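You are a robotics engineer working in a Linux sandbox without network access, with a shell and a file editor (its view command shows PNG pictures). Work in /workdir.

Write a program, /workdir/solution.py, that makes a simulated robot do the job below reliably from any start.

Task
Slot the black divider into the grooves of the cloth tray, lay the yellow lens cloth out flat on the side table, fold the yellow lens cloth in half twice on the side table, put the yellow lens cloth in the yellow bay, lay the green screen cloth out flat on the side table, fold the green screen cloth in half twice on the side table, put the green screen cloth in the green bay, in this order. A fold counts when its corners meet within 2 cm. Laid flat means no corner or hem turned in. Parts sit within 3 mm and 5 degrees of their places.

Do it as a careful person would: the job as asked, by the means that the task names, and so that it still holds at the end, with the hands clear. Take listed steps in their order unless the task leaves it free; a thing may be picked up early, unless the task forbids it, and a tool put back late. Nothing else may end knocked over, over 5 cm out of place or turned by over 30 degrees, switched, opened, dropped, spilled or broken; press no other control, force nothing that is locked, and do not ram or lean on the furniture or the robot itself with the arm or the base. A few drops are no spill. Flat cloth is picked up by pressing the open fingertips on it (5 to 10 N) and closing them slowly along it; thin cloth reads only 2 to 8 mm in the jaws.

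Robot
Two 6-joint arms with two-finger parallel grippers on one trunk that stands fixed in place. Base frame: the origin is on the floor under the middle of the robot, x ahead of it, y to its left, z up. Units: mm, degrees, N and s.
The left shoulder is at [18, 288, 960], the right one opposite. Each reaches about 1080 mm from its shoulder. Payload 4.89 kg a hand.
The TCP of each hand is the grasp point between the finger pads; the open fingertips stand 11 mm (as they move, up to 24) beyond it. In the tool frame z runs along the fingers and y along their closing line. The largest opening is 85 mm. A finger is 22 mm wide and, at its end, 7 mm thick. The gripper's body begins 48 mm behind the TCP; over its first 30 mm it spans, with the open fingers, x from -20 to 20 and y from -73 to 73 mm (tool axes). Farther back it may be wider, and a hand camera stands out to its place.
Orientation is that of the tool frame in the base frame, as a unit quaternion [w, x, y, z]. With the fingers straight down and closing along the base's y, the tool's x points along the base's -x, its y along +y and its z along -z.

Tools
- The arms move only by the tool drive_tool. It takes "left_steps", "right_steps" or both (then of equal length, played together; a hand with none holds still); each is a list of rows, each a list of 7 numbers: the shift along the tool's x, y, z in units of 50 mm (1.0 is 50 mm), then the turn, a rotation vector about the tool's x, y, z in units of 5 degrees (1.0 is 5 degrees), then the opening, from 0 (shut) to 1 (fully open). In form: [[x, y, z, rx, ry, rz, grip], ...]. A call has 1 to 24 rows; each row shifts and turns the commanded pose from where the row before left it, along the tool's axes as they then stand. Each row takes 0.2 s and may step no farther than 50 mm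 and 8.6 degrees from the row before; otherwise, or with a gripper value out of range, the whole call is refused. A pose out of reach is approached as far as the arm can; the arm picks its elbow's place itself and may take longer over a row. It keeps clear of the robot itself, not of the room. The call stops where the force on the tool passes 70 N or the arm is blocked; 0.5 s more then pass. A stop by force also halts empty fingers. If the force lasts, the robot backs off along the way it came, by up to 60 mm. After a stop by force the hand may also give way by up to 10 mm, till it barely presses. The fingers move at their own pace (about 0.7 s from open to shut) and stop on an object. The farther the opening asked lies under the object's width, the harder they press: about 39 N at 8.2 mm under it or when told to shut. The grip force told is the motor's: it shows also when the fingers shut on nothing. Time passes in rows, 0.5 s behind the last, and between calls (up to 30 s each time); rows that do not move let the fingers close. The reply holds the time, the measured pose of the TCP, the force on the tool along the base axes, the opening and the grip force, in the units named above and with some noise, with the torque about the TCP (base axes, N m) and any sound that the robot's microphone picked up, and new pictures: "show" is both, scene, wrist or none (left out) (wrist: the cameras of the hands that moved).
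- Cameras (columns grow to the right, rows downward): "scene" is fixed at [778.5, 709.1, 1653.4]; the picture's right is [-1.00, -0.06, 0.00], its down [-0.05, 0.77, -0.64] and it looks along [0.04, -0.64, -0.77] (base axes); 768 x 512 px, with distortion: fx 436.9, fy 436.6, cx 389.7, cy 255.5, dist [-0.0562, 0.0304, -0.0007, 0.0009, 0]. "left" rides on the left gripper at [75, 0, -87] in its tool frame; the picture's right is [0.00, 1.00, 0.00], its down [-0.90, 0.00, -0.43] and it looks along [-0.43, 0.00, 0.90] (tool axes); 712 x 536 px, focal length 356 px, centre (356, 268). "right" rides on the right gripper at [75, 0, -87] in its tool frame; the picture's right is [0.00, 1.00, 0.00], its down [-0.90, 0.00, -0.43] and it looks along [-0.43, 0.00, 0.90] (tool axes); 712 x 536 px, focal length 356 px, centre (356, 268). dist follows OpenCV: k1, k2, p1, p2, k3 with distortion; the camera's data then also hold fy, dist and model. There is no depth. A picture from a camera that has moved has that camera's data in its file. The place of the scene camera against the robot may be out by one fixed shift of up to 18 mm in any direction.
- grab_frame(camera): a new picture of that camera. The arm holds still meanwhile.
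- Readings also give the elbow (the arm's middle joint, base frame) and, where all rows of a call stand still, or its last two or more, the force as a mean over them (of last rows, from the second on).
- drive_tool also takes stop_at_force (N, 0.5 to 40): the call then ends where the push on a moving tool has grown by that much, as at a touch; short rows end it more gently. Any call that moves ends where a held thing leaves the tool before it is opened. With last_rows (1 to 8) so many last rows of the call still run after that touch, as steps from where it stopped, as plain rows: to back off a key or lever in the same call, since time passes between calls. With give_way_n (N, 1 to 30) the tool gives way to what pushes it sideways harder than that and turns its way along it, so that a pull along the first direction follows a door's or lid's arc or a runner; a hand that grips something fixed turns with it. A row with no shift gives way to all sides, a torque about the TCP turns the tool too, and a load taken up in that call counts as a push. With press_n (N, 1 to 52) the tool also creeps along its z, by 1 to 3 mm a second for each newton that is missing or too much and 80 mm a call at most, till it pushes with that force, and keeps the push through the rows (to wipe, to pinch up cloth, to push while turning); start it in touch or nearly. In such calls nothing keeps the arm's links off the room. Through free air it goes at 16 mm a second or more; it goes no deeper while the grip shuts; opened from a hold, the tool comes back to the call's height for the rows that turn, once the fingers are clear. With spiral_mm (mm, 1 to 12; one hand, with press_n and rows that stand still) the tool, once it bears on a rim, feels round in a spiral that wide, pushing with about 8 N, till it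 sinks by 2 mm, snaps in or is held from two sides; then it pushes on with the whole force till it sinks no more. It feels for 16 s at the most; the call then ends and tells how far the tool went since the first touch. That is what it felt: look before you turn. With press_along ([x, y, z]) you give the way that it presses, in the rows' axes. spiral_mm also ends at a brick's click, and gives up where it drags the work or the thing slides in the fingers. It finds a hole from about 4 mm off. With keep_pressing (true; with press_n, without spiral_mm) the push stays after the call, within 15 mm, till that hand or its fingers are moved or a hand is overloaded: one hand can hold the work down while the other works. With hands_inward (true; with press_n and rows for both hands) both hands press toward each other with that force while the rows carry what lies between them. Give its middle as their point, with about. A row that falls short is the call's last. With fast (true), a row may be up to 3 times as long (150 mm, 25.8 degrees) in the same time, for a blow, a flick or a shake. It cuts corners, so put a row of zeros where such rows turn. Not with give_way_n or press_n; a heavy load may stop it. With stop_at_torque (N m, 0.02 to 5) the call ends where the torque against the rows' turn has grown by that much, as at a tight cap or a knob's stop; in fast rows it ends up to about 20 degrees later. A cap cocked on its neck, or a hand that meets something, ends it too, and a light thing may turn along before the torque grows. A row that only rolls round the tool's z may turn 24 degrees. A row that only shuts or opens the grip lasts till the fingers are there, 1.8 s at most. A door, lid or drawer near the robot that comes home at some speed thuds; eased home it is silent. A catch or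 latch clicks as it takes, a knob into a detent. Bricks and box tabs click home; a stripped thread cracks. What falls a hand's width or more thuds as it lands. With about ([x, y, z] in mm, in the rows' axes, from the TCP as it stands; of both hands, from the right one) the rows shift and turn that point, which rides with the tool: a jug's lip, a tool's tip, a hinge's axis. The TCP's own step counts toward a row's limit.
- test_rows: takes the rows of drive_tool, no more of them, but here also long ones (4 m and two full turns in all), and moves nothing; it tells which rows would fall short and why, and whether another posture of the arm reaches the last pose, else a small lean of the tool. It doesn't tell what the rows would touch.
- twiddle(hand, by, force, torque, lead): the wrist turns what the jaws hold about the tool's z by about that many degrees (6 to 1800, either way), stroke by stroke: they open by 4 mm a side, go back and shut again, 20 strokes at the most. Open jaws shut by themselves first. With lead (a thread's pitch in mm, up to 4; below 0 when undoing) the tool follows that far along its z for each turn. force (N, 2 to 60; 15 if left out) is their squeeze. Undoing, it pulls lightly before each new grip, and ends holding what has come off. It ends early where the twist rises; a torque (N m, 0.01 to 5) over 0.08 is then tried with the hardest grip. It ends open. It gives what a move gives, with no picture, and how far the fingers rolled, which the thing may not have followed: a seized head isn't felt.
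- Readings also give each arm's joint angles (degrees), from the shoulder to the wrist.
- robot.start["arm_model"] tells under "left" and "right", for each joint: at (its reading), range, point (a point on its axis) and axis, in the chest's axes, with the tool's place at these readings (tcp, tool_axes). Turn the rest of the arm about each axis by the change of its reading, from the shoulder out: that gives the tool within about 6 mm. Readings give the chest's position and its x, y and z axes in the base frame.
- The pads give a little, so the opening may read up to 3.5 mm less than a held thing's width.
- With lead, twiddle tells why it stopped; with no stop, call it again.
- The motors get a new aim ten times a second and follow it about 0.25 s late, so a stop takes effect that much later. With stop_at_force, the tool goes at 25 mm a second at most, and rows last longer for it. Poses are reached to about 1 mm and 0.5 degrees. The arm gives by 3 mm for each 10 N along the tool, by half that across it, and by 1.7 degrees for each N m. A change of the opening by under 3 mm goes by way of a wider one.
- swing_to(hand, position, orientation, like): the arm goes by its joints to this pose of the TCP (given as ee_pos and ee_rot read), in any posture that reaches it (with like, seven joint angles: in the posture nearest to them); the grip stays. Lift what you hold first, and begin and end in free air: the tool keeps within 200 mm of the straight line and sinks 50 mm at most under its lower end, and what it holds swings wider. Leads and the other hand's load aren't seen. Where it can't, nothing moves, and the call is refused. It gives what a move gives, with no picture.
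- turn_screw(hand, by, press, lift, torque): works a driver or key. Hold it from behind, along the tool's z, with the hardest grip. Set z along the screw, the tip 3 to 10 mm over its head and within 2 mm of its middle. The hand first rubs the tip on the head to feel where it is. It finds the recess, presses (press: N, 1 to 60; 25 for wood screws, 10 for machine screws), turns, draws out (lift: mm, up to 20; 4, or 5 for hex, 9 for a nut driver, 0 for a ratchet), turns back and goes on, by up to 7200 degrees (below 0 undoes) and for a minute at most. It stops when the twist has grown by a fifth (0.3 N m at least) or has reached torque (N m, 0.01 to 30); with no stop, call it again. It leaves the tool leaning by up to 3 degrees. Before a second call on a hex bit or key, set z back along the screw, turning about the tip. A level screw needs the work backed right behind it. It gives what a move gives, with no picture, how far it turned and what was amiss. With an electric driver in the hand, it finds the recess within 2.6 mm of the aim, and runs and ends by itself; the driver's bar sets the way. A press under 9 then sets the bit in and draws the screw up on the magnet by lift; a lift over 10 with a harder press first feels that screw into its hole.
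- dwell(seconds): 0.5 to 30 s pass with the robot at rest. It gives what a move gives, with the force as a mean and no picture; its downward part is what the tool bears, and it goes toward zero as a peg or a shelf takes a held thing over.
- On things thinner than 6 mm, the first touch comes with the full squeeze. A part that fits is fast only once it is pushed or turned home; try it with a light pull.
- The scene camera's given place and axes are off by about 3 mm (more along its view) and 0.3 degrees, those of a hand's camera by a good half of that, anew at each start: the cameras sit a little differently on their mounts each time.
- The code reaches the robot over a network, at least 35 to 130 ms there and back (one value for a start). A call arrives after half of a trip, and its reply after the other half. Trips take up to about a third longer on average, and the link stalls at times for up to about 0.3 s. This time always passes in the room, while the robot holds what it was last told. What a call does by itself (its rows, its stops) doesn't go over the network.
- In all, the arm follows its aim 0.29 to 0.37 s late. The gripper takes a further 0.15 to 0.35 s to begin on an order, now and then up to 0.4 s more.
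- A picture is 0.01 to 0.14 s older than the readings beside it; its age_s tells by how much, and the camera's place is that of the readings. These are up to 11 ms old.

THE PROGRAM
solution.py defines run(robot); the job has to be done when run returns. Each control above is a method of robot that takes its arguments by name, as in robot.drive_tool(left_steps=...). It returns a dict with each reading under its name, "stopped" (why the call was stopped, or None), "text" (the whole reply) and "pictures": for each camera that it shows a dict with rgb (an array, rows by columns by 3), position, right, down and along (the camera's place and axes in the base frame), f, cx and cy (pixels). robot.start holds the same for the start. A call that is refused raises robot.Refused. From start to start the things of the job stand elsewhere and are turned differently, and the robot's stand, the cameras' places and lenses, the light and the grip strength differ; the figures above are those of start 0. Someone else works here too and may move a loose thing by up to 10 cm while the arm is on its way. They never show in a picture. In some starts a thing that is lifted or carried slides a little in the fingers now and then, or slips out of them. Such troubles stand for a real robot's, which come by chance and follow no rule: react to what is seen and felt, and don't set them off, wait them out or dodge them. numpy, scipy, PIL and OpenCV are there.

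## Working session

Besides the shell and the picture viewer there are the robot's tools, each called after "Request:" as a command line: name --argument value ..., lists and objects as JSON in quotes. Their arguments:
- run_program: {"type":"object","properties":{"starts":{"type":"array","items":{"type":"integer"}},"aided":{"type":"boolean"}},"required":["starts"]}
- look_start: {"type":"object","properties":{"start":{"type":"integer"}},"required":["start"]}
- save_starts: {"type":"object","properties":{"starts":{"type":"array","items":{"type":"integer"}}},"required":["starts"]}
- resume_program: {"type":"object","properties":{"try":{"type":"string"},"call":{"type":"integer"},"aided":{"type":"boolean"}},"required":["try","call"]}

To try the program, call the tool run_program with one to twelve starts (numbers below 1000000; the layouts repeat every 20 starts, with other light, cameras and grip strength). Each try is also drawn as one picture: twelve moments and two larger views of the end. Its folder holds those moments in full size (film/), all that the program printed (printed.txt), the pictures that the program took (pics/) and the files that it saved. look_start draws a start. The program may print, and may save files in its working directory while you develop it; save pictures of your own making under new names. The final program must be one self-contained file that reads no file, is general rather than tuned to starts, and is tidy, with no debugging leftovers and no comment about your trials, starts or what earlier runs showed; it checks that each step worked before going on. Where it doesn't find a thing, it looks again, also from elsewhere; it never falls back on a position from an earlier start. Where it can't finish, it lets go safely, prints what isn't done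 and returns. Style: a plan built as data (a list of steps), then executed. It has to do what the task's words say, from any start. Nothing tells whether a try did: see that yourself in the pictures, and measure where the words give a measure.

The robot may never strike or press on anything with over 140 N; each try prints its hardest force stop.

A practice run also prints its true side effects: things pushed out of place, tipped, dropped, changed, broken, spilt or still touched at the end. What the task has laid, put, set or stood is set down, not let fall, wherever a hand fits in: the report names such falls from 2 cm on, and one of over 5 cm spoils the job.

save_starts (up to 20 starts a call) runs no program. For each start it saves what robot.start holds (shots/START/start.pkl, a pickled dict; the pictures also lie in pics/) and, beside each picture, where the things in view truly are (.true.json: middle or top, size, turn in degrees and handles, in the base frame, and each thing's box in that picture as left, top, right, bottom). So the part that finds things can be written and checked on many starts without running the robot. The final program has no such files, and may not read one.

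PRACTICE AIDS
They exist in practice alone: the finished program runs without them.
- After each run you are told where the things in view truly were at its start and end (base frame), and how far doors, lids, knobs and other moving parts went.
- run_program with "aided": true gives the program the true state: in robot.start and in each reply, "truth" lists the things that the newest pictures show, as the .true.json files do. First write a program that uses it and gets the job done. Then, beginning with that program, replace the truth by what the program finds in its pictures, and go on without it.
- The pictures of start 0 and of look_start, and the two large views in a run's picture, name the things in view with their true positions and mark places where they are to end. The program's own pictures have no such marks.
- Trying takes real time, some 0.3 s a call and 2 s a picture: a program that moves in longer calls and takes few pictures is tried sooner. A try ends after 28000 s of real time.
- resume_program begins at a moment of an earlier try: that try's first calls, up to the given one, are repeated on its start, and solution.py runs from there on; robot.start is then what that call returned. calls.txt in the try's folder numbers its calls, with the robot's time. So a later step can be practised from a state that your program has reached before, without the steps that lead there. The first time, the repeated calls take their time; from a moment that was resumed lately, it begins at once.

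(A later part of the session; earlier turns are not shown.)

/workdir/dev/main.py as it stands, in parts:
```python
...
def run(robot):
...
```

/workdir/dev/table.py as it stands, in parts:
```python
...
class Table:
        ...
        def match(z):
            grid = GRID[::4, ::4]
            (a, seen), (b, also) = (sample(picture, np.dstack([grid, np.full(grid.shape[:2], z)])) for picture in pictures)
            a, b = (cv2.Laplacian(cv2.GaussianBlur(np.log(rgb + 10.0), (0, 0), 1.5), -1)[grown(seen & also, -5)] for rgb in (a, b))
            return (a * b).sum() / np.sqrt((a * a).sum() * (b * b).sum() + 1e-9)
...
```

Request:
run_program --starts '[820,821,822,823,824,825,826,827,828,829,830,831]'

```text
start 820: the program ran to its end; ended at 1219 s after 454 calls; force stops 0; side effects: none; picture: runs/026_start820/film.png
truly, at the start (base frame, mm): black divider middle [698.0, -177.0, 767.0], turned -90.0 degrees; yellow lens cloth middle [875.0, 17.0, 759.0]; side table top [860.0, -35.0, 740.0], turned 0.0 degrees; yellow bay top [734.0, -455.0, 744.0], turned -90.0 degrees; green screen cloth middle [827.0, -300.0, 757.0]; green bay top [905.0, -455.0, 744.0], turned -90.0 degrees; cloth tray middle [820.0, -455.0, 760.0], turned -90.0 degrees; divider stand middle [698.0, -176.0, 747.0], turned -90.0 degrees
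truly, at the end (base frame, mm): black divider middle [820.0, -459.0, 767.0], turned -90.0 degrees; yellow lens cloth middle [739.0, -452.0, 752.0]; side table top [860.0, -35.0, 740.0], turned 0.0 degrees; yellow bay top [735.0, -458.0, 744.0], turned -90.0 degrees; green screen cloth middle [775.0, -251.0, 746.0]; green bay top [906.0, -458.0, 744.0], turned -90.0 degrees; cloth tray middle [820.0, -458.0, 760.0], turned -90.0 degrees; divider stand middle [699.0, -176.0, 747.0], turned -90.0 degrees; microfibre cloth middle [861.0, 271.0, 743.0]
Not done: lay the green cloth out flat; fold the green cloth in half; fold the green cloth in half again; put the green cloth in the green bay

start 821: the program ran to its end; ended at 1177 s after 466 calls; force stops 0; side effects: none; picture: runs/026_start821/film.png
truly, at the start (base frame, mm): black divider middle [661.0, -270.0, 767.0], turned -90.0 degrees; yellow lens cloth middle [875.0, 17.0, 759.0]; side table top [860.0, -35.0, 740.0], turned 0.0 degrees; yellow bay top [734.0, -455.0, 744.0], turned -90.0 degrees; green screen cloth middle [827.0, -300.0, 757.0]; green bay top [905.0, -455.0, 744.0], turned -90.0 degrees; divider stand middle [661.0, -269.0, 747.0], turned -90.0 degrees; cloth tray middle [820.0, -455.0, 760.0], turned -90.0 degrees; orange cell middle [323.0, -790.0, 754.0], turned 180.0 degrees; cell rest middle [323.0, -790.0, 745.0], turned 180.0 degrees
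truly, at the end (base frame, mm): black divider middle [820.0, -457.0, 767.0], turned -90.0 degrees; yellow lens cloth middle [738.0, -450.0, 751.0]; side table top [860.0, -35.0, 740.0], turned 0.0 degrees; yellow bay top [734.0, -456.0, 744.0], turned -90.0 degrees; green screen cloth middle [909.0, -460.0, 751.0]; green bay top [905.0, -456.0, 744.0], turned -90.0 degrees; divider stand middle [647.0, 324.0, 747.0], turned -90.0 degrees; cloth tray middle [820.0, -456.0, 760.0], turned -90.0 degrees; microfibre cloth middle [861.0, 271.0, 743.0]
Not done: slide the divider's stand back

start 822: the program ran to its end; ended at 1086 s after 403 calls; force stops 0; side effects: none; picture: runs/026_start822/film.png
truly, at the start (base frame, mm): black divider middle [659.0, -268.0, 767.0], turned -87.0 degrees; yellow lens cloth middle [875.0, 17.0, 759.0]; side table top [860.0, -35.0, 740.0], turned 0.0 degrees; yellow bay top [734.0, -455.0, 744.0], turned -90.0 degrees; green screen cloth middle [827.0, -300.0, 757.0]; green bay top [905.0, -455.0, 744.0], turned -90.0 degrees; divider stand middle [659.0, -267.0, 747.0], turned -87.0 degrees; cloth tray middle [820.0, -455.0, 760.0], turned -90.0 degrees; microfibre cloth middle [861.0, 271.0, 743.0]
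truly, at the end (base frame, mm): black divider middle [821.0, -458.0, 767.0], turned -90.0 degrees; yellow lens cloth middle [759.0, -175.0, 746.0]; side table top [860.0, -35.0, 740.0], turned 0.0 degrees; yellow bay top [735.0, -457.0, 744.0], turned -90.0 degrees; green screen cloth middle [856.0, -302.0, 755.0]; green bay top [906.0, -457.0, 744.0], turned -90.0 degrees; divider stand middle [657.0, -266.0, 747.0], turned -87.0 degrees; cloth tray middle [820.0, -457.0, 760.0], turned -90.0 degrees; microfibre cloth middle [861.0, 271.0, 743.0]
Not done: lay the yellow cloth out flat; fold the yellow cloth in half; fold the yellow cloth in half again; put the yellow cloth in the yellow bay; lay the green cloth out flat; fold the green cloth in half; fold the green cloth in half again; put the green cloth in the green bay

start 823: the program ran to its end; ended at 1266 s after 495 calls; force stops 0; side effects: none; picture: runs/026_start823/film.png
truly, at the start (base frame, mm): black divider middle [667.0, -257.0, 767.0], turned -94.0 degrees; yellow lens cloth middle [875.0, 17.0, 759.0]; side table top [860.0, -35.0, 740.0], turned 0.0 degrees; yellow bay top [734.0, -455.0, 744.0], turned -90.0 degrees; green screen cloth middle [827.0, -300.0, 757.0]; green bay top [905.0, -455.0, 744.0], turned -90.0 degrees; cloth tray middle [820.0, -455.0, 760.0], turned -90.0 degrees; divider stand middle [667.0, -256.0, 747.0], turned -94.0 degrees
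truly, at the end (base frame, mm): black divider middle [818.0, -460.0, 767.0], turned -90.0 degrees; yellow lens cloth middle [806.0, -37.0, 746.0]; side table top [860.0, -35.0, 740.0], turned 0.0 degrees; yellow bay top [733.0, -459.0, 744.0], turned -90.0 degrees; green screen cloth middle [836.0, -299.0, 754.0]; green bay top [904.0, -459.0, 744.0], turned -90.0 degrees; divider stand middle [667.0, -258.0, 747.0], turned -94.0 degrees; cloth tray middle [819.0, -459.0, 760.0], turned -90.0 degrees; microfibre cloth middle [861.0, 271.0, 743.0]
Not done: lay the yellow cloth out flat; fold the yellow cloth in half; fold the yellow cloth in half again; put the yellow cloth in the yellow bay; lay the green cloth out flat; fold the green cloth in half; fold the green cloth in half again; put the green cloth in the green bay

start 824: the program ran to its end; ended at 1213 s after 453 calls; force stops 0; side effects: none; picture: runs/026_start824/film.png
truly, at the start (base frame, mm): black divider middle [689.0, -163.0, 767.0], turned -108.0 degrees; yellow lens cloth middle [875.0, 17.0, 759.0]; side table top [860.0, -35.0, 740.0], turned 0.0 degrees; yellow bay top [734.0, -455.0, 744.0], turned -90.0 degrees; green screen cloth middle [827.0, -300.0, 757.0]; green bay top [905.0, -455.0, 744.0], turned -90.0 degrees; cloth tray middle [820.0, -455.0, 760.0], turned -90.0 degrees; divider stand middle [689.0, -161.0, 747.0], turned -108.0 degrees
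truly, at the end (base frame, mm): black divider middle [820.0, -458.0, 767.0], turned -90.0 degrees; yellow lens cloth middle [737.0, -451.0, 751.0]; side table top [860.0, -35.0, 740.0], turned 0.0 degrees; yellow bay top [734.0, -457.0, 744.0], turned -90.0 degrees; green screen cloth middle [814.0, -55.0, 748.0]; green bay top [905.0, -457.0, 744.0], turned -90.0 degrees; cloth tray middle [820.0, -457.0, 760.0], turned -90.0 degrees; microfibre cloth middle [861.0, 271.0, 743.0]; divider stand middle [690.0, -160.0, 747.0], turned -108.0 degrees
Not done: lay the green cloth out flat; fold the green cloth in half; fold the green cloth in half again; put the green cloth in the green bay

start 825: the program ran to its end; ended at 1187 s after 451 calls; force stops 0; side effects: none; picture: runs/026_start825/film.png
truly, at the start (base frame, mm): black divider middle [731.0, -179.0, 767.0], turned -122.0 degrees; yellow lens cloth middle [875.0, 17.0, 759.0]; side table top [860.0, -35.0, 740.0], turned 0.0 degrees; yellow bay top [734.0, -455.0, 744.0], turned -90.0 degrees; green screen cloth middle [827.0, -300.0, 757.0]; green bay top [905.0, -455.0, 744.0], turned -90.0 degrees; cloth tray middle [820.0, -455.0, 760.0], turned -90.0 degrees; divider stand middle [732.0, -178.0, 747.0], turned -122.0 degrees
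truly, at the end (base frame, mm): black divider middle [820.0, -458.0, 767.0], turned -90.0 degrees; yellow lens cloth middle [856.0, -63.0, 749.0]; side table top [860.0, -35.0, 740.0], turned 0.0 degrees; yellow bay top [735.0, -458.0, 744.0], turned -90.0 degrees; green screen cloth middle [851.0, -298.0, 753.0]; green bay top [906.0, -457.0, 744.0], turned -90.0 degrees; cloth tray middle [820.0, -457.0, 760.0], turned -90.0 degrees; microfibre cloth middle [861.0, 271.0, 743.0]; divider stand middle [733.0, -180.0, 747.0], turned -121.0 degrees
Not done: lay the yellow cloth out flat; fold the yellow cloth in half; fold the yellow cloth in half again; put the yellow cloth in the yellow bay; lay the green cloth out flat; fold the green cloth in half; fold the green cloth in half again; put the green cloth in the green bay

start 826: the program ran to its end; ended at 1150 s after 434 calls; force stops 0; side effects: none; picture: runs/026_start826/film.png
truly, at the start (base frame, mm): black divider middle [679.0, -207.0, 767.0], turned -89.0 degrees; yellow lens cloth middle [875.0, 17.0, 759.0]; side table top [860.0, -35.0, 740.0], turned 0.0 degrees; yellow bay top [734.0, -455.0, 744.0], turned -90.0 degrees; green screen cloth middle [827.0, -300.0, 757.0]; green bay top [905.0, -455.0, 744.0], turned -90.0 degrees; cloth tray middle [820.0, -455.0, 760.0], turned -90.0 degrees; divider stand middle [679.0, -205.0, 747.0], turned -89.0 degrees
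truly, at the end (base frame, mm): black divider middle [820.0, -459.0, 767.0], turned -90.0 degrees; yellow lens cloth middle [743.0, -457.0, 751.0]; side table top [860.0, -35.0, 740.0], turned 0.0 degrees; yellow bay top [735.0, -458.0, 744.0], turned -90.0 degrees; green screen cloth middle [767.0, -147.0, 747.0]; green bay top [906.0, -458.0, 744.0], turned -90.0 degrees; cloth tray middle [820.0, -458.0, 760.0], turned -90.0 degrees; divider stand middle [679.0, -207.0, 747.0], turned -89.0 degrees; microfibre cloth middle [861.0, 271.0, 743.0]
Not done: lay the green cloth out flat; fold the green cloth in half; fold the green cloth in half again; put the green cloth in the green bay

start 827: the program ran to its end; ended at 1196 s after 425 calls; force stops 0; side effects: none; picture: runs/026_start827/film.png
truly, at the start (base frame, mm): black divider middle [673.0, -267.0, 767.0], turned -85.0 degrees; yellow lens cloth middle [875.0, 17.0, 759.0]; side table top [860.0, -35.0, 740.0], turned 0.0 degrees; yellow bay top [734.0, -455.0, 744.0], turned -90.0 degrees; green screen cloth middle [827.0, -300.0, 757.0]; green bay top [905.0, -455.0, 744.0], turned -90.0 degrees; cloth tray middle [820.0, -455.0, 760.0], turned -90.0 degrees; divider stand middle [673.0, -266.0, 747.0], turned -85.0 degrees
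truly, at the end (base frame, mm): black divider middle [821.0, -458.0, 767.0], turned -90.0 degrees; yellow lens cloth middle [747.0, -454.0, 750.0]; side table top [860.0, -35.0, 740.0], turned 0.0 degrees; yellow bay top [735.0, -457.0, 744.0], turned -90.0 degrees; green screen cloth middle [775.0, -199.0, 746.0]; green bay top [906.0, -456.0, 744.0], turned -90.0 degrees; divider stand middle [674.0, -264.0, 747.0], turned -87.0 degrees; cloth tray middle [821.0, -457.0, 760.0], turned -90.0 degrees; microfibre cloth middle [861.0, 271.0, 743.0]
Not done: lay the green cloth out flat; fold the green cloth in half; fold the green cloth in half again; put the green cloth in the green bay

start 828: the program ran to its end; ended at 1118 s after 412 calls; force stops 0; side effects: none; picture: runs/026_start828/film.png
truly, at the start (base frame, mm): black divider middle [708.0, -196.0, 767.0], turned -113.0 degrees; yellow lens cloth middle [875.0, 17.0, 759.0]; side table top [860.0, -35.0, 740.0], turned 0.0 degrees; yellow bay top [734.0, -455.0, 744.0], turned -90.0 degrees; green screen cloth middle [827.0, -300.0, 757.0]; green bay top [905.0, -455.0, 744.0], turned -90.0 degrees; cloth tray middle [820.0, -455.0, 760.0], turned -90.0 degrees; divider stand middle [708.0, -195.0, 747.0], turned -113.0 degrees
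truly, at the end (base frame, mm): black divider middle [820.0, -458.0, 767.0], turned -90.0 degrees; yellow lens cloth middle [750.0, -455.0, 750.0]; side table top [860.0, -35.0, 740.0], turned 0.0 degrees; yellow bay top [735.0, -458.0, 744.0], turned -90.0 degrees; green screen cloth middle [791.0, -125.0, 747.0]; green bay top [906.0, -458.0, 744.0], turned -90.0 degrees; cloth tray middle [820.0, -458.0, 760.0], turned -90.0 degrees; divider stand middle [710.0, -195.0, 747.0], turned -113.0 degrees; microfibre cloth middle [861.0, 271.0, 743.0]
Not done: lay the green cloth out flat; fold the green cloth in half; fold the green cloth in half again; put the green cloth in the green bay

start 829: the program ran to its end; ended at 989 s after 368 calls; force stops 0; side effects: none; picture: runs/026_start829/film.png
truly, at the start (base frame, mm): black divider middle [724.0, -210.0, 767.0], turned -92.0 degrees; yellow lens cloth middle [875.0, 17.0, 759.0]; side table top [860.0, -35.0, 740.0], turned 0.0 degrees; yellow bay top [734.0, -455.0, 744.0], turned -90.0 degrees; green screen cloth middle [827.0, -300.0, 757.0]; green bay top [905.0, -455.0, 744.0], turned -90.0 degrees; divider stand middle [724.0, -209.0, 747.0], turned -92.0 degrees; cloth tray middle [820.0, -455.0, 760.0], turned -90.0 degrees
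truly, at the end (base frame, mm): black divider middle [820.0, -459.0, 767.0], turned -90.0 degrees; yellow lens cloth middle [745.0, -454.0, 751.0]; side table top [860.0, -35.0, 740.0], turned 0.0 degrees; yellow bay top [734.0, -458.0, 744.0], turned -90.0 degrees; green screen cloth middle [913.0, -467.0, 752.0]; green bay top [905.0, -458.0, 744.0], turned -90.0 degrees; cloth tray middle [820.0, -458.0, 760.0], turned -90.0 degrees; divider stand middle [724.0, -209.0, 747.0], turned -92.0 degrees; microfibre cloth middle [861.0, 271.0, 743.0]
All steps are done and checked.

start 830: the program ran to its end; ended at 1045 s after 396 calls; force stops 0; side effects: none; picture: runs/026_start830/film.png
truly, at the start (base frame, mm): black divider middle [709.0, -214.0, 767.0], turned -89.0 degrees; yellow lens cloth middle [875.0, 17.0, 759.0]; side table top [860.0, -35.0, 740.0], turned 0.0 degrees; yellow bay top [734.0, -455.0, 744.0], turned -90.0 degrees; green screen cloth middle [827.0, -300.0, 757.0]; green bay top [905.0, -455.0, 744.0], turned -90.0 degrees; cloth tray middle [820.0, -455.0, 760.0], turned -90.0 degrees; divider stand middle [709.0, -213.0, 747.0], turned -89.0 degrees
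truly, at the end (base frame, mm): black divider middle [820.0, -457.0, 767.0], turned -90.0 degrees; yellow lens cloth middle [818.0, -18.0, 746.0]; side table top [860.0, -35.0, 740.0], turned 0.0 degrees; yellow bay top [734.0, -456.0, 744.0], turned -90.0 degrees; green screen cloth middle [838.0, -298.0, 756.0]; green bay top [905.0, -456.0, 744.0], turned -90.0 degrees; divider stand middle [702.0, -213.0, 747.0], turned -89.0 degrees; cloth tray middle [820.0, -456.0, 760.0], turned -90.0 degrees; microfibre cloth middle [861.0, 271.0, 743.0]
Not done: lay the yellow cloth out flat; fold the yellow cloth in half; fold the yellow cloth in half again; put the yellow cloth in the yellow bay; lay the green cloth out flat; fold the green cloth in half; fold the green cloth in half again; put the green cloth in the green bay

start 831: the program ran to its end; ended at 1186 s after 451 calls; force stops 0; side effects: none; picture: runs/026_start831/film.png
truly, at the start (base frame, mm): black divider middle [666.0, -176.0, 767.0], turned -88.0 degrees; yellow lens cloth middle [875.0, 17.0, 759.0]; side table top [860.0, -35.0, 740.0], turned 0.0 degrees; yellow bay top [734.0, -455.0, 744.0], turned -90.0 degrees; green screen cloth middle [827.0, -300.0, 757.0]; green bay top [905.0, -455.0, 744.0], turned -90.0 degrees; divider stand middle [666.0, -174.0, 747.0], turned -88.0 degrees; cloth tray middle [820.0, -455.0, 760.0], turned -90.0 degrees
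truly, at the end (base frame, mm): black divider middle [820.0, -459.0, 767.0], turned -90.0 degrees; yellow lens cloth middle [798.0, -136.0, 745.0]; side table top [860.0, -35.0, 740.0], turned 0.0 degrees; yellow bay top [734.0, -458.0, 744.0], turned -90.0 degrees; green screen cloth middle [841.0, -297.0, 756.0]; green bay top [905.0, -459.0, 744.0], turned -90.0 degrees; cloth tray middle [820.0, -459.0, 760.0], turned -90.0 degrees; divider stand middle [670.0, -175.0, 747.0], turned -88.0 degrees; microfibre cloth middle [861.0, 271.0, 743.0]
Not done: lay the yellow cloth out flat; fold the yellow cloth in half; fold the yellow cloth in half again; put the yellow cloth in the yellow bay; lay the green cloth out flat; fold the green cloth in half; fold the green cloth in half again; put the green cloth in the green bay
```

```bash
cd /workdir && cat dev/sum.py && python dev/sum.py 026 | cut -c1-900
```

```text
import sys,re,glob
for d in sorted(glob.glob('runs/%s_*'%sys.argv[1])):
    out=[]
    for l in open(d+'/log.txt'):
        l=l.strip()
        if l.startswith('view'):
            p=l.split()
            if p[1]=='none': out.append('|none'); continue
            if p[2]!='peek':
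                m=re.search(r'miss \[(.*?)\]',l).group(1).split(', '); s=re.search(r'sides \[(.*?)\]',l).group(1).split(', ')
                if p[2]=='look': out.append('|%s %s'%(p[1][1:],p[4])+('['+' '.join('%.0f'%float(x) for x in m)+']' if int(p[4])>225 else ''))
                else: out.append('|%s %s(%s)'%(p[1][1:],p[2].upper(),' '.join(s)))
        elif l.startswith('PINCH'):
            g=re.findall(r', ([\d.-]+)\)',l); t=l.split()[1]
            if min(map(float,g))<=0.7 or t in('fold_across','stow'): out.append(t[:6]+'('+','.join(g)+')')
        elif l.startswith('trail'): p=l.split(); out.append('L%s'%(p[2]))
        elif l.startswith('VARY'): out.append(l[5:])
        elif l.startswith('taut'): out.append('w'+l.split()[-1])
        elif l.startswith('STEP') and l.split()[-3]=='0' and ('lay' in l or 'half' in l or 'put' in l): out.append('\n     <%s %s>'%(' '.join(l.split()[1:4:2]),l.split()[-1]))
        elif l.startswith(('SETBACK','NOTE','END')): out.append(l[:26].replace('SETBACK ','!').replace('NOTE ',''))
    print(d.split('start')[-1],' '.join(o for o in out if o))
820 
     <lay yellow 100> |01 124 pick_u(0.0) !the pinch missed t |02 126 L275 N2.1 w238 |04 222 relay |05 242[6 3 8 6] iron [0, 2] |06 242[2 4 4 7] 
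     <fold yellow 209> |07 HALF(120 251 121 244) 
     <fold yellow 232> fold_a(7.2) |08 QUARTER(123 121 120 126) 
     <put yellow 252> stow(4.0) 
     <lay green 305> |14 141 L249 w256 L269 N0.0 w223 |17 242[5 3 4 2] 
     <fold green 388> |18 HALF(124 250 100 243) |19 162 L237 w232 L285 N0.6 w163 |22 185 L269 w296 L293 N0.0 w206 |25 239[12 1 13 4] iron [0, 2] |26 235[8 0 1 1] iron [0] |27 235[7 0 1 2] relay |28 240[4 5 4 6] |29 HALF(119 249 122 242) 
     <fold green 644> fold_a(7.2) |30 QUARTER(117 120 125 123) 
     <put green 664> stow(3.8) !not all layers are |35 QUARTER(119 219 100 224) |36 HALF(121 223 102 227) |37 152 L215 w207 L249 N0.3 w183 |40 203 relay |41 210 relay |42 216 relay |43 230[3 6 3 18] relay |44 240[7 5 4 7] |45 HALF(123 256 122 237) |46 169 L220 w233 L246 N0.5 w181 |49 202 L287 w286 L285 N0.0 w195 |52 241[4 8 2 12] iron [1, 3] |53 236[2 6 0 8] iron [1, 3] |54 236[2 6 0 8] relay |55 241[2 2 9 3] iron [2] |56 242[2 2 5 3] |57 HALF(127 247 115 247) fold_a(3.6) |58 QUARTER(135 127 136 127) |59 HALF(137 128 136 128) |60 128 END 4 clk 1218 real 4278
821 !the divider's stan !the divider's stan !the divider's stan !the divider's stan !the divider's stan 
     <lay yellow 352> |01 124 L294 w327 L326 N3.1 w213 |04 176 L306 N0.6 w212 |06 240[6 8 4 5] iron [0, 1] |07 241[6 4 4 5] 
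     <fold yellow 497> |08 HALF(124 250 124 240) 
     <fold yellow 520> fold_a(6.6) |09 QUARTER(123 125 126 123) 
     <put yellow 539> stow(3.7) 
     <lay green 594> |15 130 !the cloth hangs bu |17 125 L212 w213 L214 w202 L207 N0.0 w177 |21 161 L230 w265 L287 N0.0 w193 |24 238[3 6 3 1] 
     <fold green 809> |25 HALF(127 246 108 240) 
     <fold green 832> fold_a(5.8) |26 QUARTER(128 125 120 121) 
     <put green 851> stow(4.6) !the divider's stan !the divider's stan !the divider's stan !the divider's stan !the divider's stan !the divider's stan !the divider's stan END 1 clk 1177 real 3747
822 
     <lay yellow 103> |01 125 L225 w205 L199 N0.3 w162 |04 158 L311 w325 L283 N3.0 w178 |07 172 L304 w326 L213 N0.5 w210 |10 172 L175 w175 L270 w267 L276 N2.7 w185 |14 223 relay |15 235[2 17 1 4] iron [1] |16 236[2 6 2 4] iron [1] |17 236[2 4 2 4] relay |18 240[5 0 5 4] 
     <fold yellow 519> |19 HALF(134 247 130 244) |20 176 L250 w242 L241 w247 L253 N1.0 w207 |24 146 L283 w311 L297 N2.6 w213 |27 240[6 6 3 3] |28 HALF(114 246 131 248) |29 170 relay |30 177 relay |31 240[8 3 8 6] iron [0, 2, 3] |32 240[4 2 8 1] iron [2] |33 241[4 3 2 2] |34 HALF(124 250 120 241) 
     <fold yellow 851> fold_a(6.5) |35 QUARTER(124 124 124 124) 
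     <put yellow 870> stow(3.6) !not all layers are |40 QUARTER(115 207 98 234) |41 HALF(116 209 101 238) |42 150 L231 w221 L262 w275 L253 N1.6 w209 |46 240[3 7 2 14] END 8 clk 1086 real 4317
823 
     <lay yellow 129> |01 125 pick_u(0.3) !the pinch missed t |02 125 L217 w231 L240 N2.1 w175 |05 221 relay |06 242[4 6 4 5] 
     <fold yellow 242> |07 HALF(124 251 125 243) 
     <fold yellow 264> fold_a(6.5) |08 QUARTER(136 122 118 122) |09 HALF(139 124 119 124) |10 122 !the cloth hangs bu |12 122 L207 w215 L218 N0.5 w209 |15 239[5 8 2 4] iron [1] |16 240[4 6 1 5] |17 HALF(124 251 121 244) fold_a(4.2) |18 QUARTER(119 115 121 136) |19 HALF(122 116 123 140) |20 120 !the cloth hangs bu |22 131 L271 N0.7 w195 |24 242[3 6 5 3] |25 HALF(105 250 107 246) |26 162 relay !the grip was lost |27 137 L242 w244 L294 w328 L322 N7.8 w211 |31 173 L290 N1.0 w192 |33 234[2 1 7 5] iron [2] |34 234[3 2 2 6] iron [3] |35 234[3 2 2 2] |36 HALF(112 240 126 239) fold_a(6.5) !an arm fell short |37 QUARTER(125 119 122 127) 
     <put yellow 799> stow(3.2) !not all layers are |42 QUARTER(115 242 131 239) |43 HALF(119 247 132 245) |44 166 relay |45 186 relay |46 190 L282 w270 L284 N1.4 w187 |49 224 relay |50 241[5 16 0 6] iron [1] |51 240[5 12 1 6] iron [1, 3] |52 240[4 12 0 3] relay |53 237[11 4 5 6] iron [0] |54 236[5 6 4 6] iron [3] |55 236[6 5 5 3] relay |56 243[9 3 10 2] iron [0, 2] |57 242[6 4 4 2] |58 HALF(117 257 124 243) |59 168 L210 w213 L246 w267 L247 N6.5 w184 |63 192 END 8 clk 1266 real 4481
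824 
     <lay yellow 100> |01 126 L313 w307 L303 N0.3 w195 |04 230[5 10 17 7] relay |05 243[5 8 2 9] iron [1, 3] |06 243[6 5 4 2] 
     <fold yellow 220> |07 HALF(119 250 122 243) 
     <fold yellow 243> fold_a(6.1) |08 QUARTER(117 124 124 122) 
     <put yellow 262> stow(3.6) 
     <lay green 316> |14 133 L211 w199 L202 N0.4 w231 |17 204 L272 N1.9 w229 |19 214 L287 w287 L292 N0.0 w209 |22 239[8 4 11 5] iron [0, 2] |23 240[4 4 8 3] 
     <fold green 544> |24 HALF(121 247 121 240) 
     <fold green 567> fold_a(11.3) |25 QUARTER(119 120 120 126) 
     <put green 586> stow(2.7) !not all layers are |30 QUARTER(108 248 133 231) |31 HALF(110 250 134 236) |32 161 L295 w268 L272 N0.0 w185 |35 240[1 24 3 9] iron [1, 3] |36 240[1 8 3 3] iron [1] |37 240[2 6 3 4] |38 HALF(120 246 119 239) fold_a(6.4) |39 QUARTER(117 121 120 123) stow(3.8) |none |none |none |none |45 109 pick_u(0.0) !the pinch missed t |46 111 L214 w199 L200 N3.0 w185 |49 165 L246 w227 L231 w212 L237 w228 L238 w225 L241 w240 L242 w262 !no two neighbourin |56 157 END 4 clk 1212 real 4640
825 
     <lay yellow 101> |01 124 !the grip was lost |02 137 L309 w329 L207 N2.9 w203 |05 163 L281 w315 L222 N1.2 w202 |08 235[6 8 3 2] iron [0, 1] |09 235[6 4 2 2] iron [0] |10 235[5 4 2 2] relay |11 237[5 11 7 3] iron [1, 2] |12 239[3 3 2 3] 
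     <fold yellow 347> |13 HALF(122 250 120 243) 
     <fold yellow 370> fold_a(6.5) |14 QUARTER(116 122 122 124) 
     <put yellow 389> stow(3.6) !not all layers are |19 QUARTER(90 248 121 222) |20 HALF(93 256 124 227) |21 150 L242 w234 L268 w260 L259 N7.7 w192 |25 239[6 14 6 17] iron [1, 3] |26 237[5 7 5 11] iron [1, 3] |27 237[5 7 5 8] relay |28 240[12 13 8 4] iron [0, 1, 2] |29 239[12 6 4 5] iron [0, 1] |30 240[12 5 4 5] relay |31 241[2 13 5 5] iron [1] |32 240[3 2 6 6] |33 HALF(122 246 119 249) fold_a(4.0) |34 QUARTER(115 129 124 131) |35 HALF(119 131 127 138) |36 123 !the cloth hangs bu |38 125 L286 w264 L260 N4.4 w208 |41 209 L288 w269 L201 N4.2 w192 |44 239[7 8 8 4] iron [0, 1, 2] |45 238[8 5 6 5] iron [0, 2] |46 238[1 6 8 4] relay |47 240[4 4 10 5] iron [2] |48 239[5 3 2 5] |49 HALF(127 249 119 245) fold_a(6.4) |50 QUARTER(124 125 123 124) !the packet does no |53 QUARTER(121 125 123 125) stow(2.6) !not all layers are |58 QUARTER(117 243 123 199) |59 HALF(120 250 128 204) |60 158 L227 w210 L2
826 
     <lay yellow 100> |01 124 pick_u(0.0) !the pinch missed t |02 124 L205 w204 L208 w199 L203 N0.4 w207 |06 207 L298 N2.2 w266 |08 203 L292 w280 L207 N1.0 w192 |11 240[12 1 8 4] iron [0, 2] |12 241[5 2 6 4] 
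     <fold yellow 361> |13 HALF(126 247 122 244) 
     <fold yellow 384> fold_a(3.7) |14 QUARTER(124 125 124 125) 
     <put yellow 404> !the packet does no |17 QUARTER(118 124 126 124) stow(4.1) 
     <lay green 479> |23 137 L249 w254 L263 N0.0 w195 |26 239[5 4 5 2] 
     <fold green 561> |27 HALF(114 244 134 248) |28 169 relay |29 181 relay |30 240[3 4 5 4] |31 HALF(120 246 125 241) 
     <fold green 657> fold_a(9.2) |32 QUARTER(114 120 125 121) 
     <put green 677> !the packet does no |35 QUARTER(112 121 123 118) !the packet does no |38 QUARTER(98 122 112 122) |39 HALF(100 125 115 125) |40 103 !the cloth hangs bu |42 119 L180 w175 L189 w192 L194 w191 L211 w199 L209 w222 L240 N1.2 w215 |49 236[3 2 17 2] iron [2] |50 237[3 2 6 3] |51 HALF(121 247 134 244) |52 173 relay |53 175 L291 w279 L274 N0.0 w198 |56 234[4 3 6 15] iron [2, 3] |57 233[4 2 7 4] iron [2] |58 233[4 3 6 4] relay |59 240[4 1 10 3] END 4 clk 1150 real 4272
827 
     <lay yellow 108> |01 125 L293 N1.0 w220 |03 236[2 1 2 6] relay |04 238[2 1 6 4] 
     <fold yellow 190> |05 HALF(124 253 122 238) 
     <fold yellow 214> fold_a(8.7) |06 QUARTER(124 115 128 124) 
     <put yellow 234> stow(3.1) |none |none |none |none |12 116 L219 w207 L250 N3.5 w295 |15 160 L261 w257 L263 N0.3 w227 |18 224 relay |19 226[1 7 51 6] L274 w283 L291 N3.3 w217 |22 219 relay |23 233[3 15 1 3] iron [1] |24 234[4 5 1 2] relay |25 238[4 0 8 4] iron [2] |26 238[4 0 2 4] |27 HALF(123 246 121 240) fold_a(6.0) |28 QUARTER(123 119 123 125) stow(4.1) 
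     <lay green 799> |34 137 L161 w162 L199 w209 L221 w204 L210 w204 L215 N3.6 w215 |40 130 L235 w218 L252 N3.5 w208 |43 184 L288 N0.1 w159 |45 219 L287 w292 L303 N0.0 w213 |48 236[4 5 0 2] END 4 clk 1196 real 4369
828 
     <lay yellow 103> |01 124 L277 N1.5 w195 |03 243[3 10 2 4] iron [1] |04 243[3 2 2 4] 
     <fold yellow 165> |05 HALF(109 245 133 242) |06 170 relay |07 173 L285 w278 L278 N2.3 w213 |10 218 L279 w284 L275 N2.4 w208 |13 178 L273 N1.7 w172 |15 242[3 10 6 6] iron [1, 3] |16 242[3 3 5 3] |17 HALF(123 250 122 243) 
     <fold yellow 458> fold_a(7.0) |18 QUARTER(123 123 124 120) 
     <put yellow 477> !the packet does no |21 QUARTER(125 123 120 121) !the packet does no |24 QUARTER(125 123 121 122) stow(3.9) 
     <lay green 575> |30 133 L288 w267 L280 N2.8 w190 |33 192 L294 w287 L297 N2.3 w172 |36 212 L279 N0.9 w205 |38 239[6 2 16 7] iron [2, 3] |39 240[5 2 16 2] iron [2] |40 238[6 5 13 2] L279 w271 L260 w301 L295 N0.0 w191 |44 215 L296 w249 L260 w255 L275 N8.7 w169 |48 168 L298 w291 L295 N4.0 w198 |51 237[7 5 4 17] END 4 clk 1118 real 4363
829 
     <lay yellow 122> |02 124 pick_u(0.0) !the pinch missed t |03 123 L160 w177 L196 w197 L231 w231 L244 N0.0 w181 |08 183 L268 w251 L264 N0.0 w213 |11 176 L267 w311 L194 N0.0 w198 |14 222 relay |15 238[7 5 14 3] iron [0, 2] |16 229[4 1 15 2] L295 w315 L208 N0.1 w218 |19 237[12 5 8 4] iron [0, 2] |20 238[5 6 6 4] 
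     <fold yellow 566> |21 HALF(120 241 120 245) 
     <fold yellow 589> fold_a(8.2) |22 QUARTER(117 121 120 119) 
     <put yellow 609> !the packet does no |25 QUARTER(115 120 121 120) stow(4.1) 
     <lay green 686> |31 138 L160 w170 L199 w217 L214 w277 L259 N1.0 w165 |36 223 relay |37 237[2 12 9 5] iron [1, 2] |38 240[1 4 0 6] 
     <fold green 861> |39 HALF(117 249 123 240) 
     <fold green 885> fold_a(4.9) !an arm fell short !an arm fell short |40 QUARTER(121 121 121 118) 
     <put green 909> stow(4.3) END 0 clk 989 real 3896
830 
     <lay yellow 103> |01 120 L309 w330 L327 N2.8 w209 |04 166 L190 w187 L282 w275 L205 N0.3 w189 |08 238[5 5 15 3] iron [2] |09 239[5 6 5 3] 
     <fold yellow 302> |10 HALF(118 245 123 237) 
     <fold yellow 326> fold_a(6.3) |11 QUARTER(121 122 120 121) 
     <put yellow 345> !the packet does no |14 QUARTER(104 122 114 124) |15 HALF(104 121 113 123) |16 110 !the cloth hangs bu |18 118 L221 w232 L251 N3.3 w196 |21 227[7 5 8 11] relay |22 239[4 6 7 8] iron [1, 2, 3] |23 240[4 3 8 3] iron [2] |24 240[4 3 2 3] |25 HALF(118 246 130 236) |26 170 L233 w227 L237 N1.0 w197 |29 191 L298 w283 L294 N0.3 w174 |32 217 relay |33 239[4 14 3 8] iron [1, 3] |34 239[4 8 3 3] iron [1] |35 239[4 2 3 3] |36 HALF(116 242 118 241) fold_a(3.1) |37 QUARTER(114 114 124 132) |38 HALF(115 110 122 131) |39 116 !the cloth hangs bu |41 126 L212 w201 L237 w282 L284 w266 L263 w253 L188 w166 L179 w165 !no two neighbourin |48 135 END 8 clk 1045 real 4391
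831 
     <lay yellow 99> |01 124 L298 w328 L331 N1.5 w217 |04 239[0 2 6 4] 
     <fold yellow 180> |05 HALF(123 249 123 244) 
     <fold yellow 203> fold_a(6.4) |06 QUARTER(120 120 122 127) 
     <put yellow 223> !the packet does no |09 QUARTER(104 122 108 128) |10 HALF(105 125 110 129) |11 107 !the cloth hangs bu |13 118 L222 w224 L238 N3.9 w220 |16 200 relay |17 240[6 0 4 3] |18 HALF(120 244 120 250) fold_a(4.4) |19 QUARTER(122 122 119 126) stow(3.6) !not all layers are |24 QUARTER(116 225 117 228) |25 HALF(117 229 120 231) fold_a(2.6) !an arm fell short |26 QUARTER(110 119 132 142) |27 HALF(111 121 136 145) |28 125 L231 w217 L262 w264 L268 N0.7 w213 |32 238[1 9 1 10] iron [1, 3] |33 238[2 5 2 4] |34 HALF(120 248 120 245) fold_a(8.9) !an arm fell short !an arm fell short |35 QUARTER(120 122 122 124) !the packet does no |38 QUARTER(111 122 116 124) !the packet does no |41 QUARTER(96 122 104 122) |42 HALF(97 124 106 126) |43 104 L239 w230 L255 w275 L284 N0.0 w222 |47 196 L281 N0.0 w198 |49 240[4 1 0 5] |50 HALF(119 250 139 242) |51 174 relay |52 172 L289 w267 L277 N0.5 w214 
```

```bash
cd /workdir && cat dev/grid.py; grep -h -A3 "PINCH stow" runs/026_*/log.txt | grep -v "^#" | grep -v "^--" | cut -c1-80 | paste - - | head -40; ls runs/026_*/d*_hang* | tr '\n' ' '; python dev/grid.py /tmp/a.png 6 0.42 runs/026_*/d*_hang*
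```

```text
import sys,cv2,numpy as np,os
# grid.py out cols scale files...
out,cols,sc=sys.argv[1],int(sys.argv[2]),float(sys.argv[3]); ims=[]
for f in sys.argv[4:]:
    im=cv2.imread(f)
    if im is None: continue
    im=cv2.resize(im,None,fx=sc,fy=sc,interpolation=cv2.INTER_AREA if sc<1 else cv2.INTER_CUBIC)
    cv2.putText(im,os.path.basename(f)[:-4],(4,16),0,0.5,(0,0,0),3);cv2.putText(im,os.path.basename(f)[:-4],(4,16),0,0.5,(255,255,255),1); ims.append(im)
H=max(i.shape[0] for i in ims);W=max(i.shape[1] for i in ims)
rows=(len(ims)+cols-1)//cols; G=np.zeros((rows*H,cols*W,3),np.uint8)
for k,im in enumerate(ims): G[k//cols*H:k//cols*H+im.shape[0],k%cols*W:k%cols*W+im.shape[1]]=im
cv2.imwrite(out,G)
PINCH stow [('r', 4.8, 4.0)] bite 31	PINCH stow [('r', 4.4, 3.8)] bite 31
SETBACK not all layers are in the jaws	PINCH stow [('r', 4.1, 3.7)] bite 28
PINCH stow [('r', 4.6, 4.6)] bite 33	PINCH stow [('r', 4.0, 3.6)] bite 36
SETBACK not all layers are in the jaws	PINCH stow [('r', 3.7, 3.2)] bite 49
SETBACK not all layers are in the jaws	PINCH stow [('r', 4.0, 3.6)] bite 31
PINCH stow [('r', 3.1, 2.7)] bite 28	SETBACK not all layers are in the jaws
PINCH stow [('r', 3.8, 3.8)] bite 29	PINCH stow [('r', 4.0, 3.6)] bite 28
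SETBACK not all layers are in the jaws	PINCH stow [('r', 3.0, 2.6)] bite 36
SETBACK not all layers are in the jaws	PINCH stow [('r', 4.8, 4.1)] bite 28
PINCH stow [('r', 3.7, 3.1)] bite 27	PINCH stow [('r', 4.9, 4.1)] bite 29
PINCH stow [('r', 3.9, 3.9)] bite 27	PINCH stow [('r', 4.5, 4.1)] bite 33
PINCH stow [('r', 4.9, 4.3)] bite 38	PINCH stow [('r', 4.1, 3.6)] bite 34
SETBACK not all layers are in the jaws	
runs/026_start820/d11_hang_820.jpg runs/026_start820/d33_hang_820.jpg runs/026_start821/d12_hang_821.jpg runs/026_start821/d29_hang_821.jpg runs/026_start822/d38_hang_822.jpg runs/026_start823/d40_hang_823.jpg runs/026_start824/d11_hang_824.jpg runs/026_start824/d28_hang_824.jpg runs/026_start824/d42_hang_824.jpg runs/026_start825/d17_hang_825.jpg runs/026_start825/d56_hang_825.jpg runs/026_start826/d20_hang_826.jpg runs/026_start827/d09_hang_827.jpg runs/026_start827/d31_hang_827.jpg runs/026_start828/d27_hang_828.jpg runs/026_start829/d28_hang_829.jpg runs/026_start829/d43_hang_829.jpg runs/026_start831/d22_hang_831.jpg 
```

View /tmp/a.png

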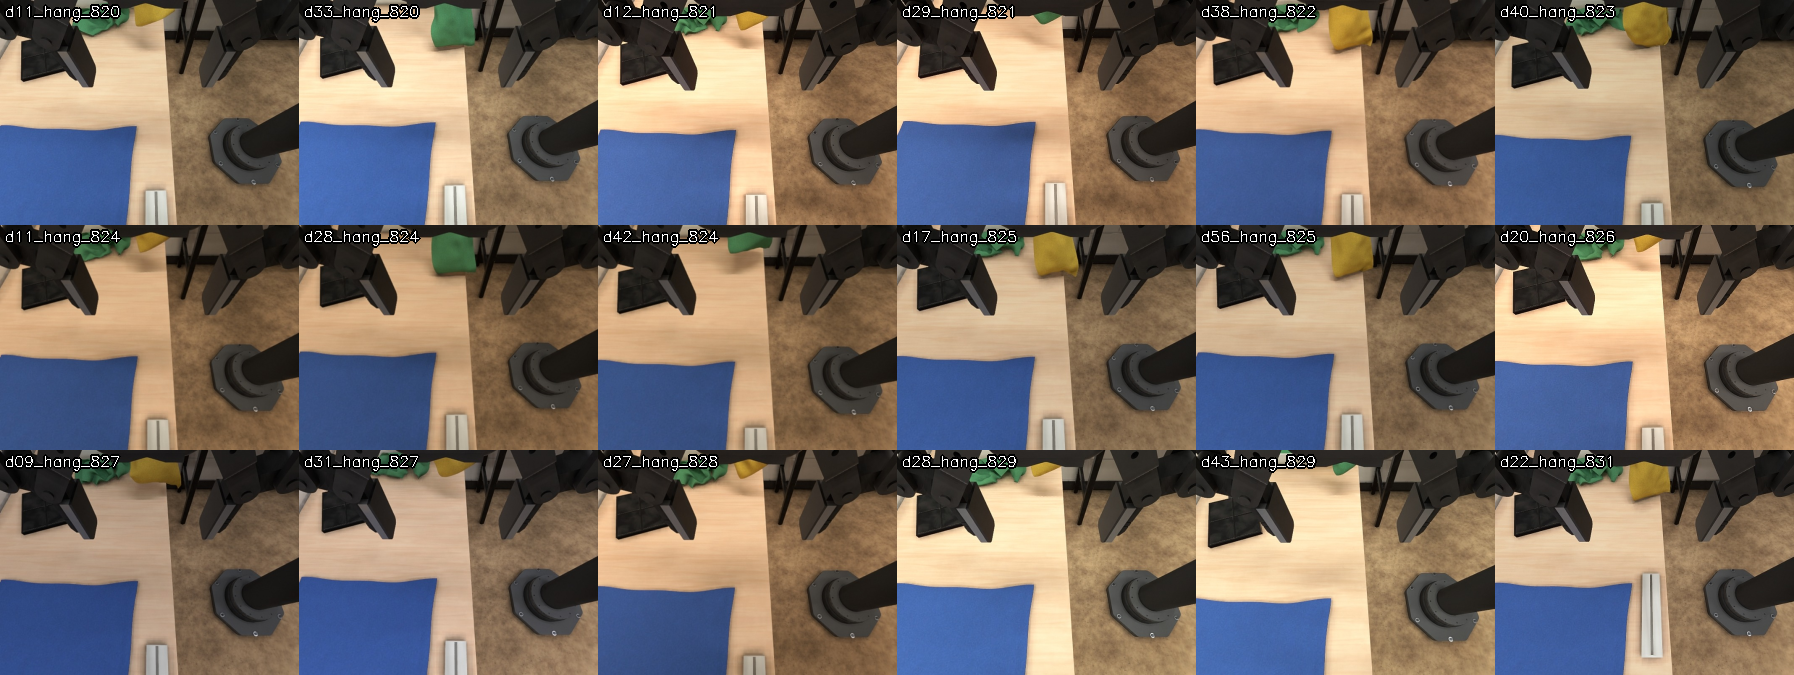

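```bash
cd /workdir && python - <<'E'
import glob,re,cv2,numpy as np
bad={'820/33','822/38','823/40','824/28','824/42','825/17','825/56','827/09','831/22'}
T=[]
for f in sorted(glob.glob('runs/026_*/d*_hang*')):
    d,n=re.match(r'(.*)/d(\d+)_',f).groups(); n=int(n); s=d[-3:]
    sc=cv2.imread(glob.glob('%s/d%02d_*'%(d,n-1))[0]); pk=cv2.imread(glob.glob('%s/d%02d_*'%(d,n-2))[0])
    sc=cv2.resize(sc[0:400,156:556],(300,300),interpolation=cv2.INTER_AREA); pk=pk[200:400,150:450]
    im=np.vstack([sc,pk]); cv2.putText(im,'%s/%02d %s'%(s,n,'BAD' if '%s/%02d'%(s,n) in bad else 'ok'),(4,16),0,.6,(0,0,255),2); T.append(('%s/%02d'%(s,n) in bad,im))
cv2.imwrite('/tmp/a.png',np.vstack([np.hstack([im for b,im in T if b==k][:6]) for k in (True,False)]))
E
```

```text
(no output)
```

View /tmp/a.png

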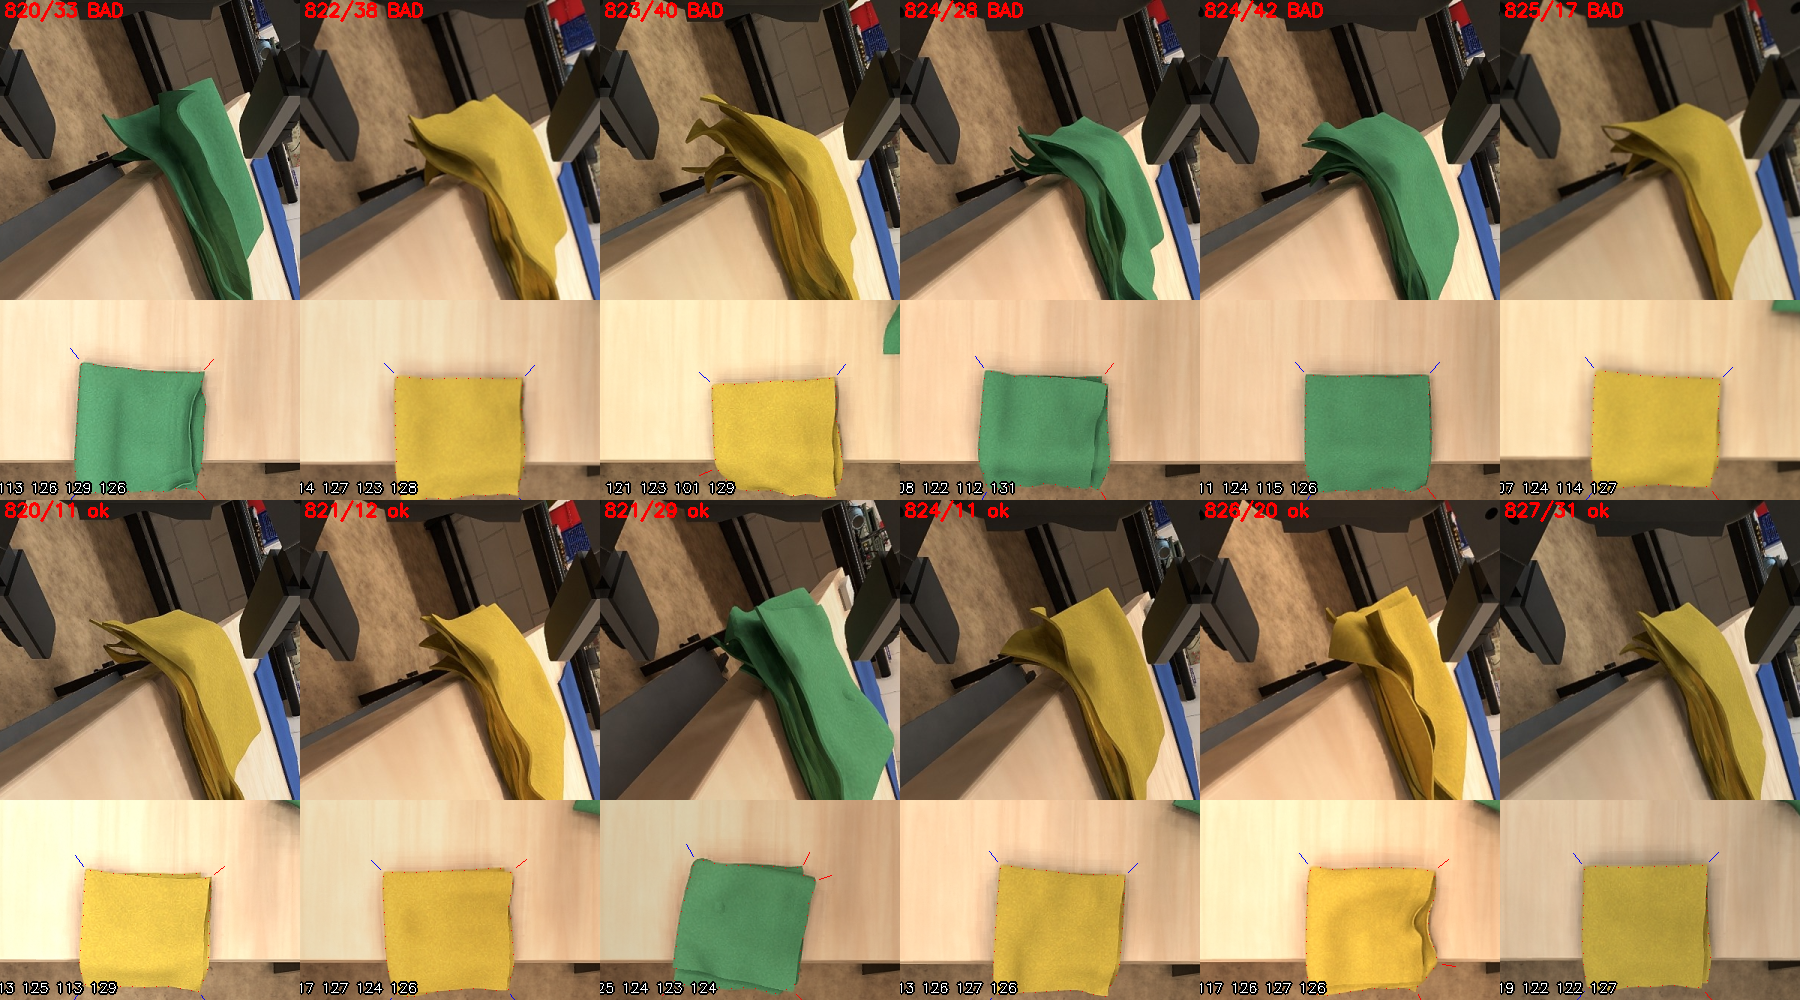

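```bash
cd /workdir && python dev/bay.py /tmp/a.png 'runs/026*/v*_bay.pkl'; grep -h "TABLE" runs/026_*/log.txt | cut -c1-40 | awk 'NR%2==0' | tr '\n' ';'; echo; python - <<'E'
import glob,re,subprocess
fs=[]
for d in sorted(glob.glob('runs/026_*')):
    L=[l for l in open(d+'/log.txt') if l.startswith(('STEP','  view'))]
    for i,l in enumerate(L):
        if ' half side' in l and L[i-1].startswith('STEP fold') and 'again' not in L[i-1] and i+1<len(L) and 'again' not in L[i+1]:
            fs+=glob.glob('%s/%s_*'%(d,l.split()[1]))
        if ' quarter side' in l and 'again' in L[i-1] and i+1<len(L) and 'put' not in L[i+1]:
            fs+=glob.glob('%s/%s_*'%(d,l.split()[1]))
fs.sort(key=lambda f:'quarter' in f)
subprocess.run(['python','dev/grid.py','/tmp/b.png','5','1.1']+fs)
E
```

```text
TABLE z 739.9 edge 610.5 spot -63 Box(mi;TABLE z 739.9 edge 609.5 spot -62 Box(mi;TABLE z 740.0 edge 607.5 spot -63 Box(mi;TABLE z 740.0 edge 609.5 spot -63 Box(mi;TABLE z 740.1 edge 608.5 spot -63 Box(mi;TABLE z 739.9 edge 609.5 spot -68 Box(mi;TABLE z 739.9 edge 610.5 spot -65 Box(mi;TABLE z 739.8 edge 611.5 spot -64 Box(mi;TABLE z 739.9 edge 610.5 spot -62 Box(mi;TABLE z 740.0 edge 609.5 spot -65 Box(mi;TABLE z 739.9 edge 607.5 spot -60 Box(mi;TABLE z 739.7 edge 610.5 spot -63 Box(mi;
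```

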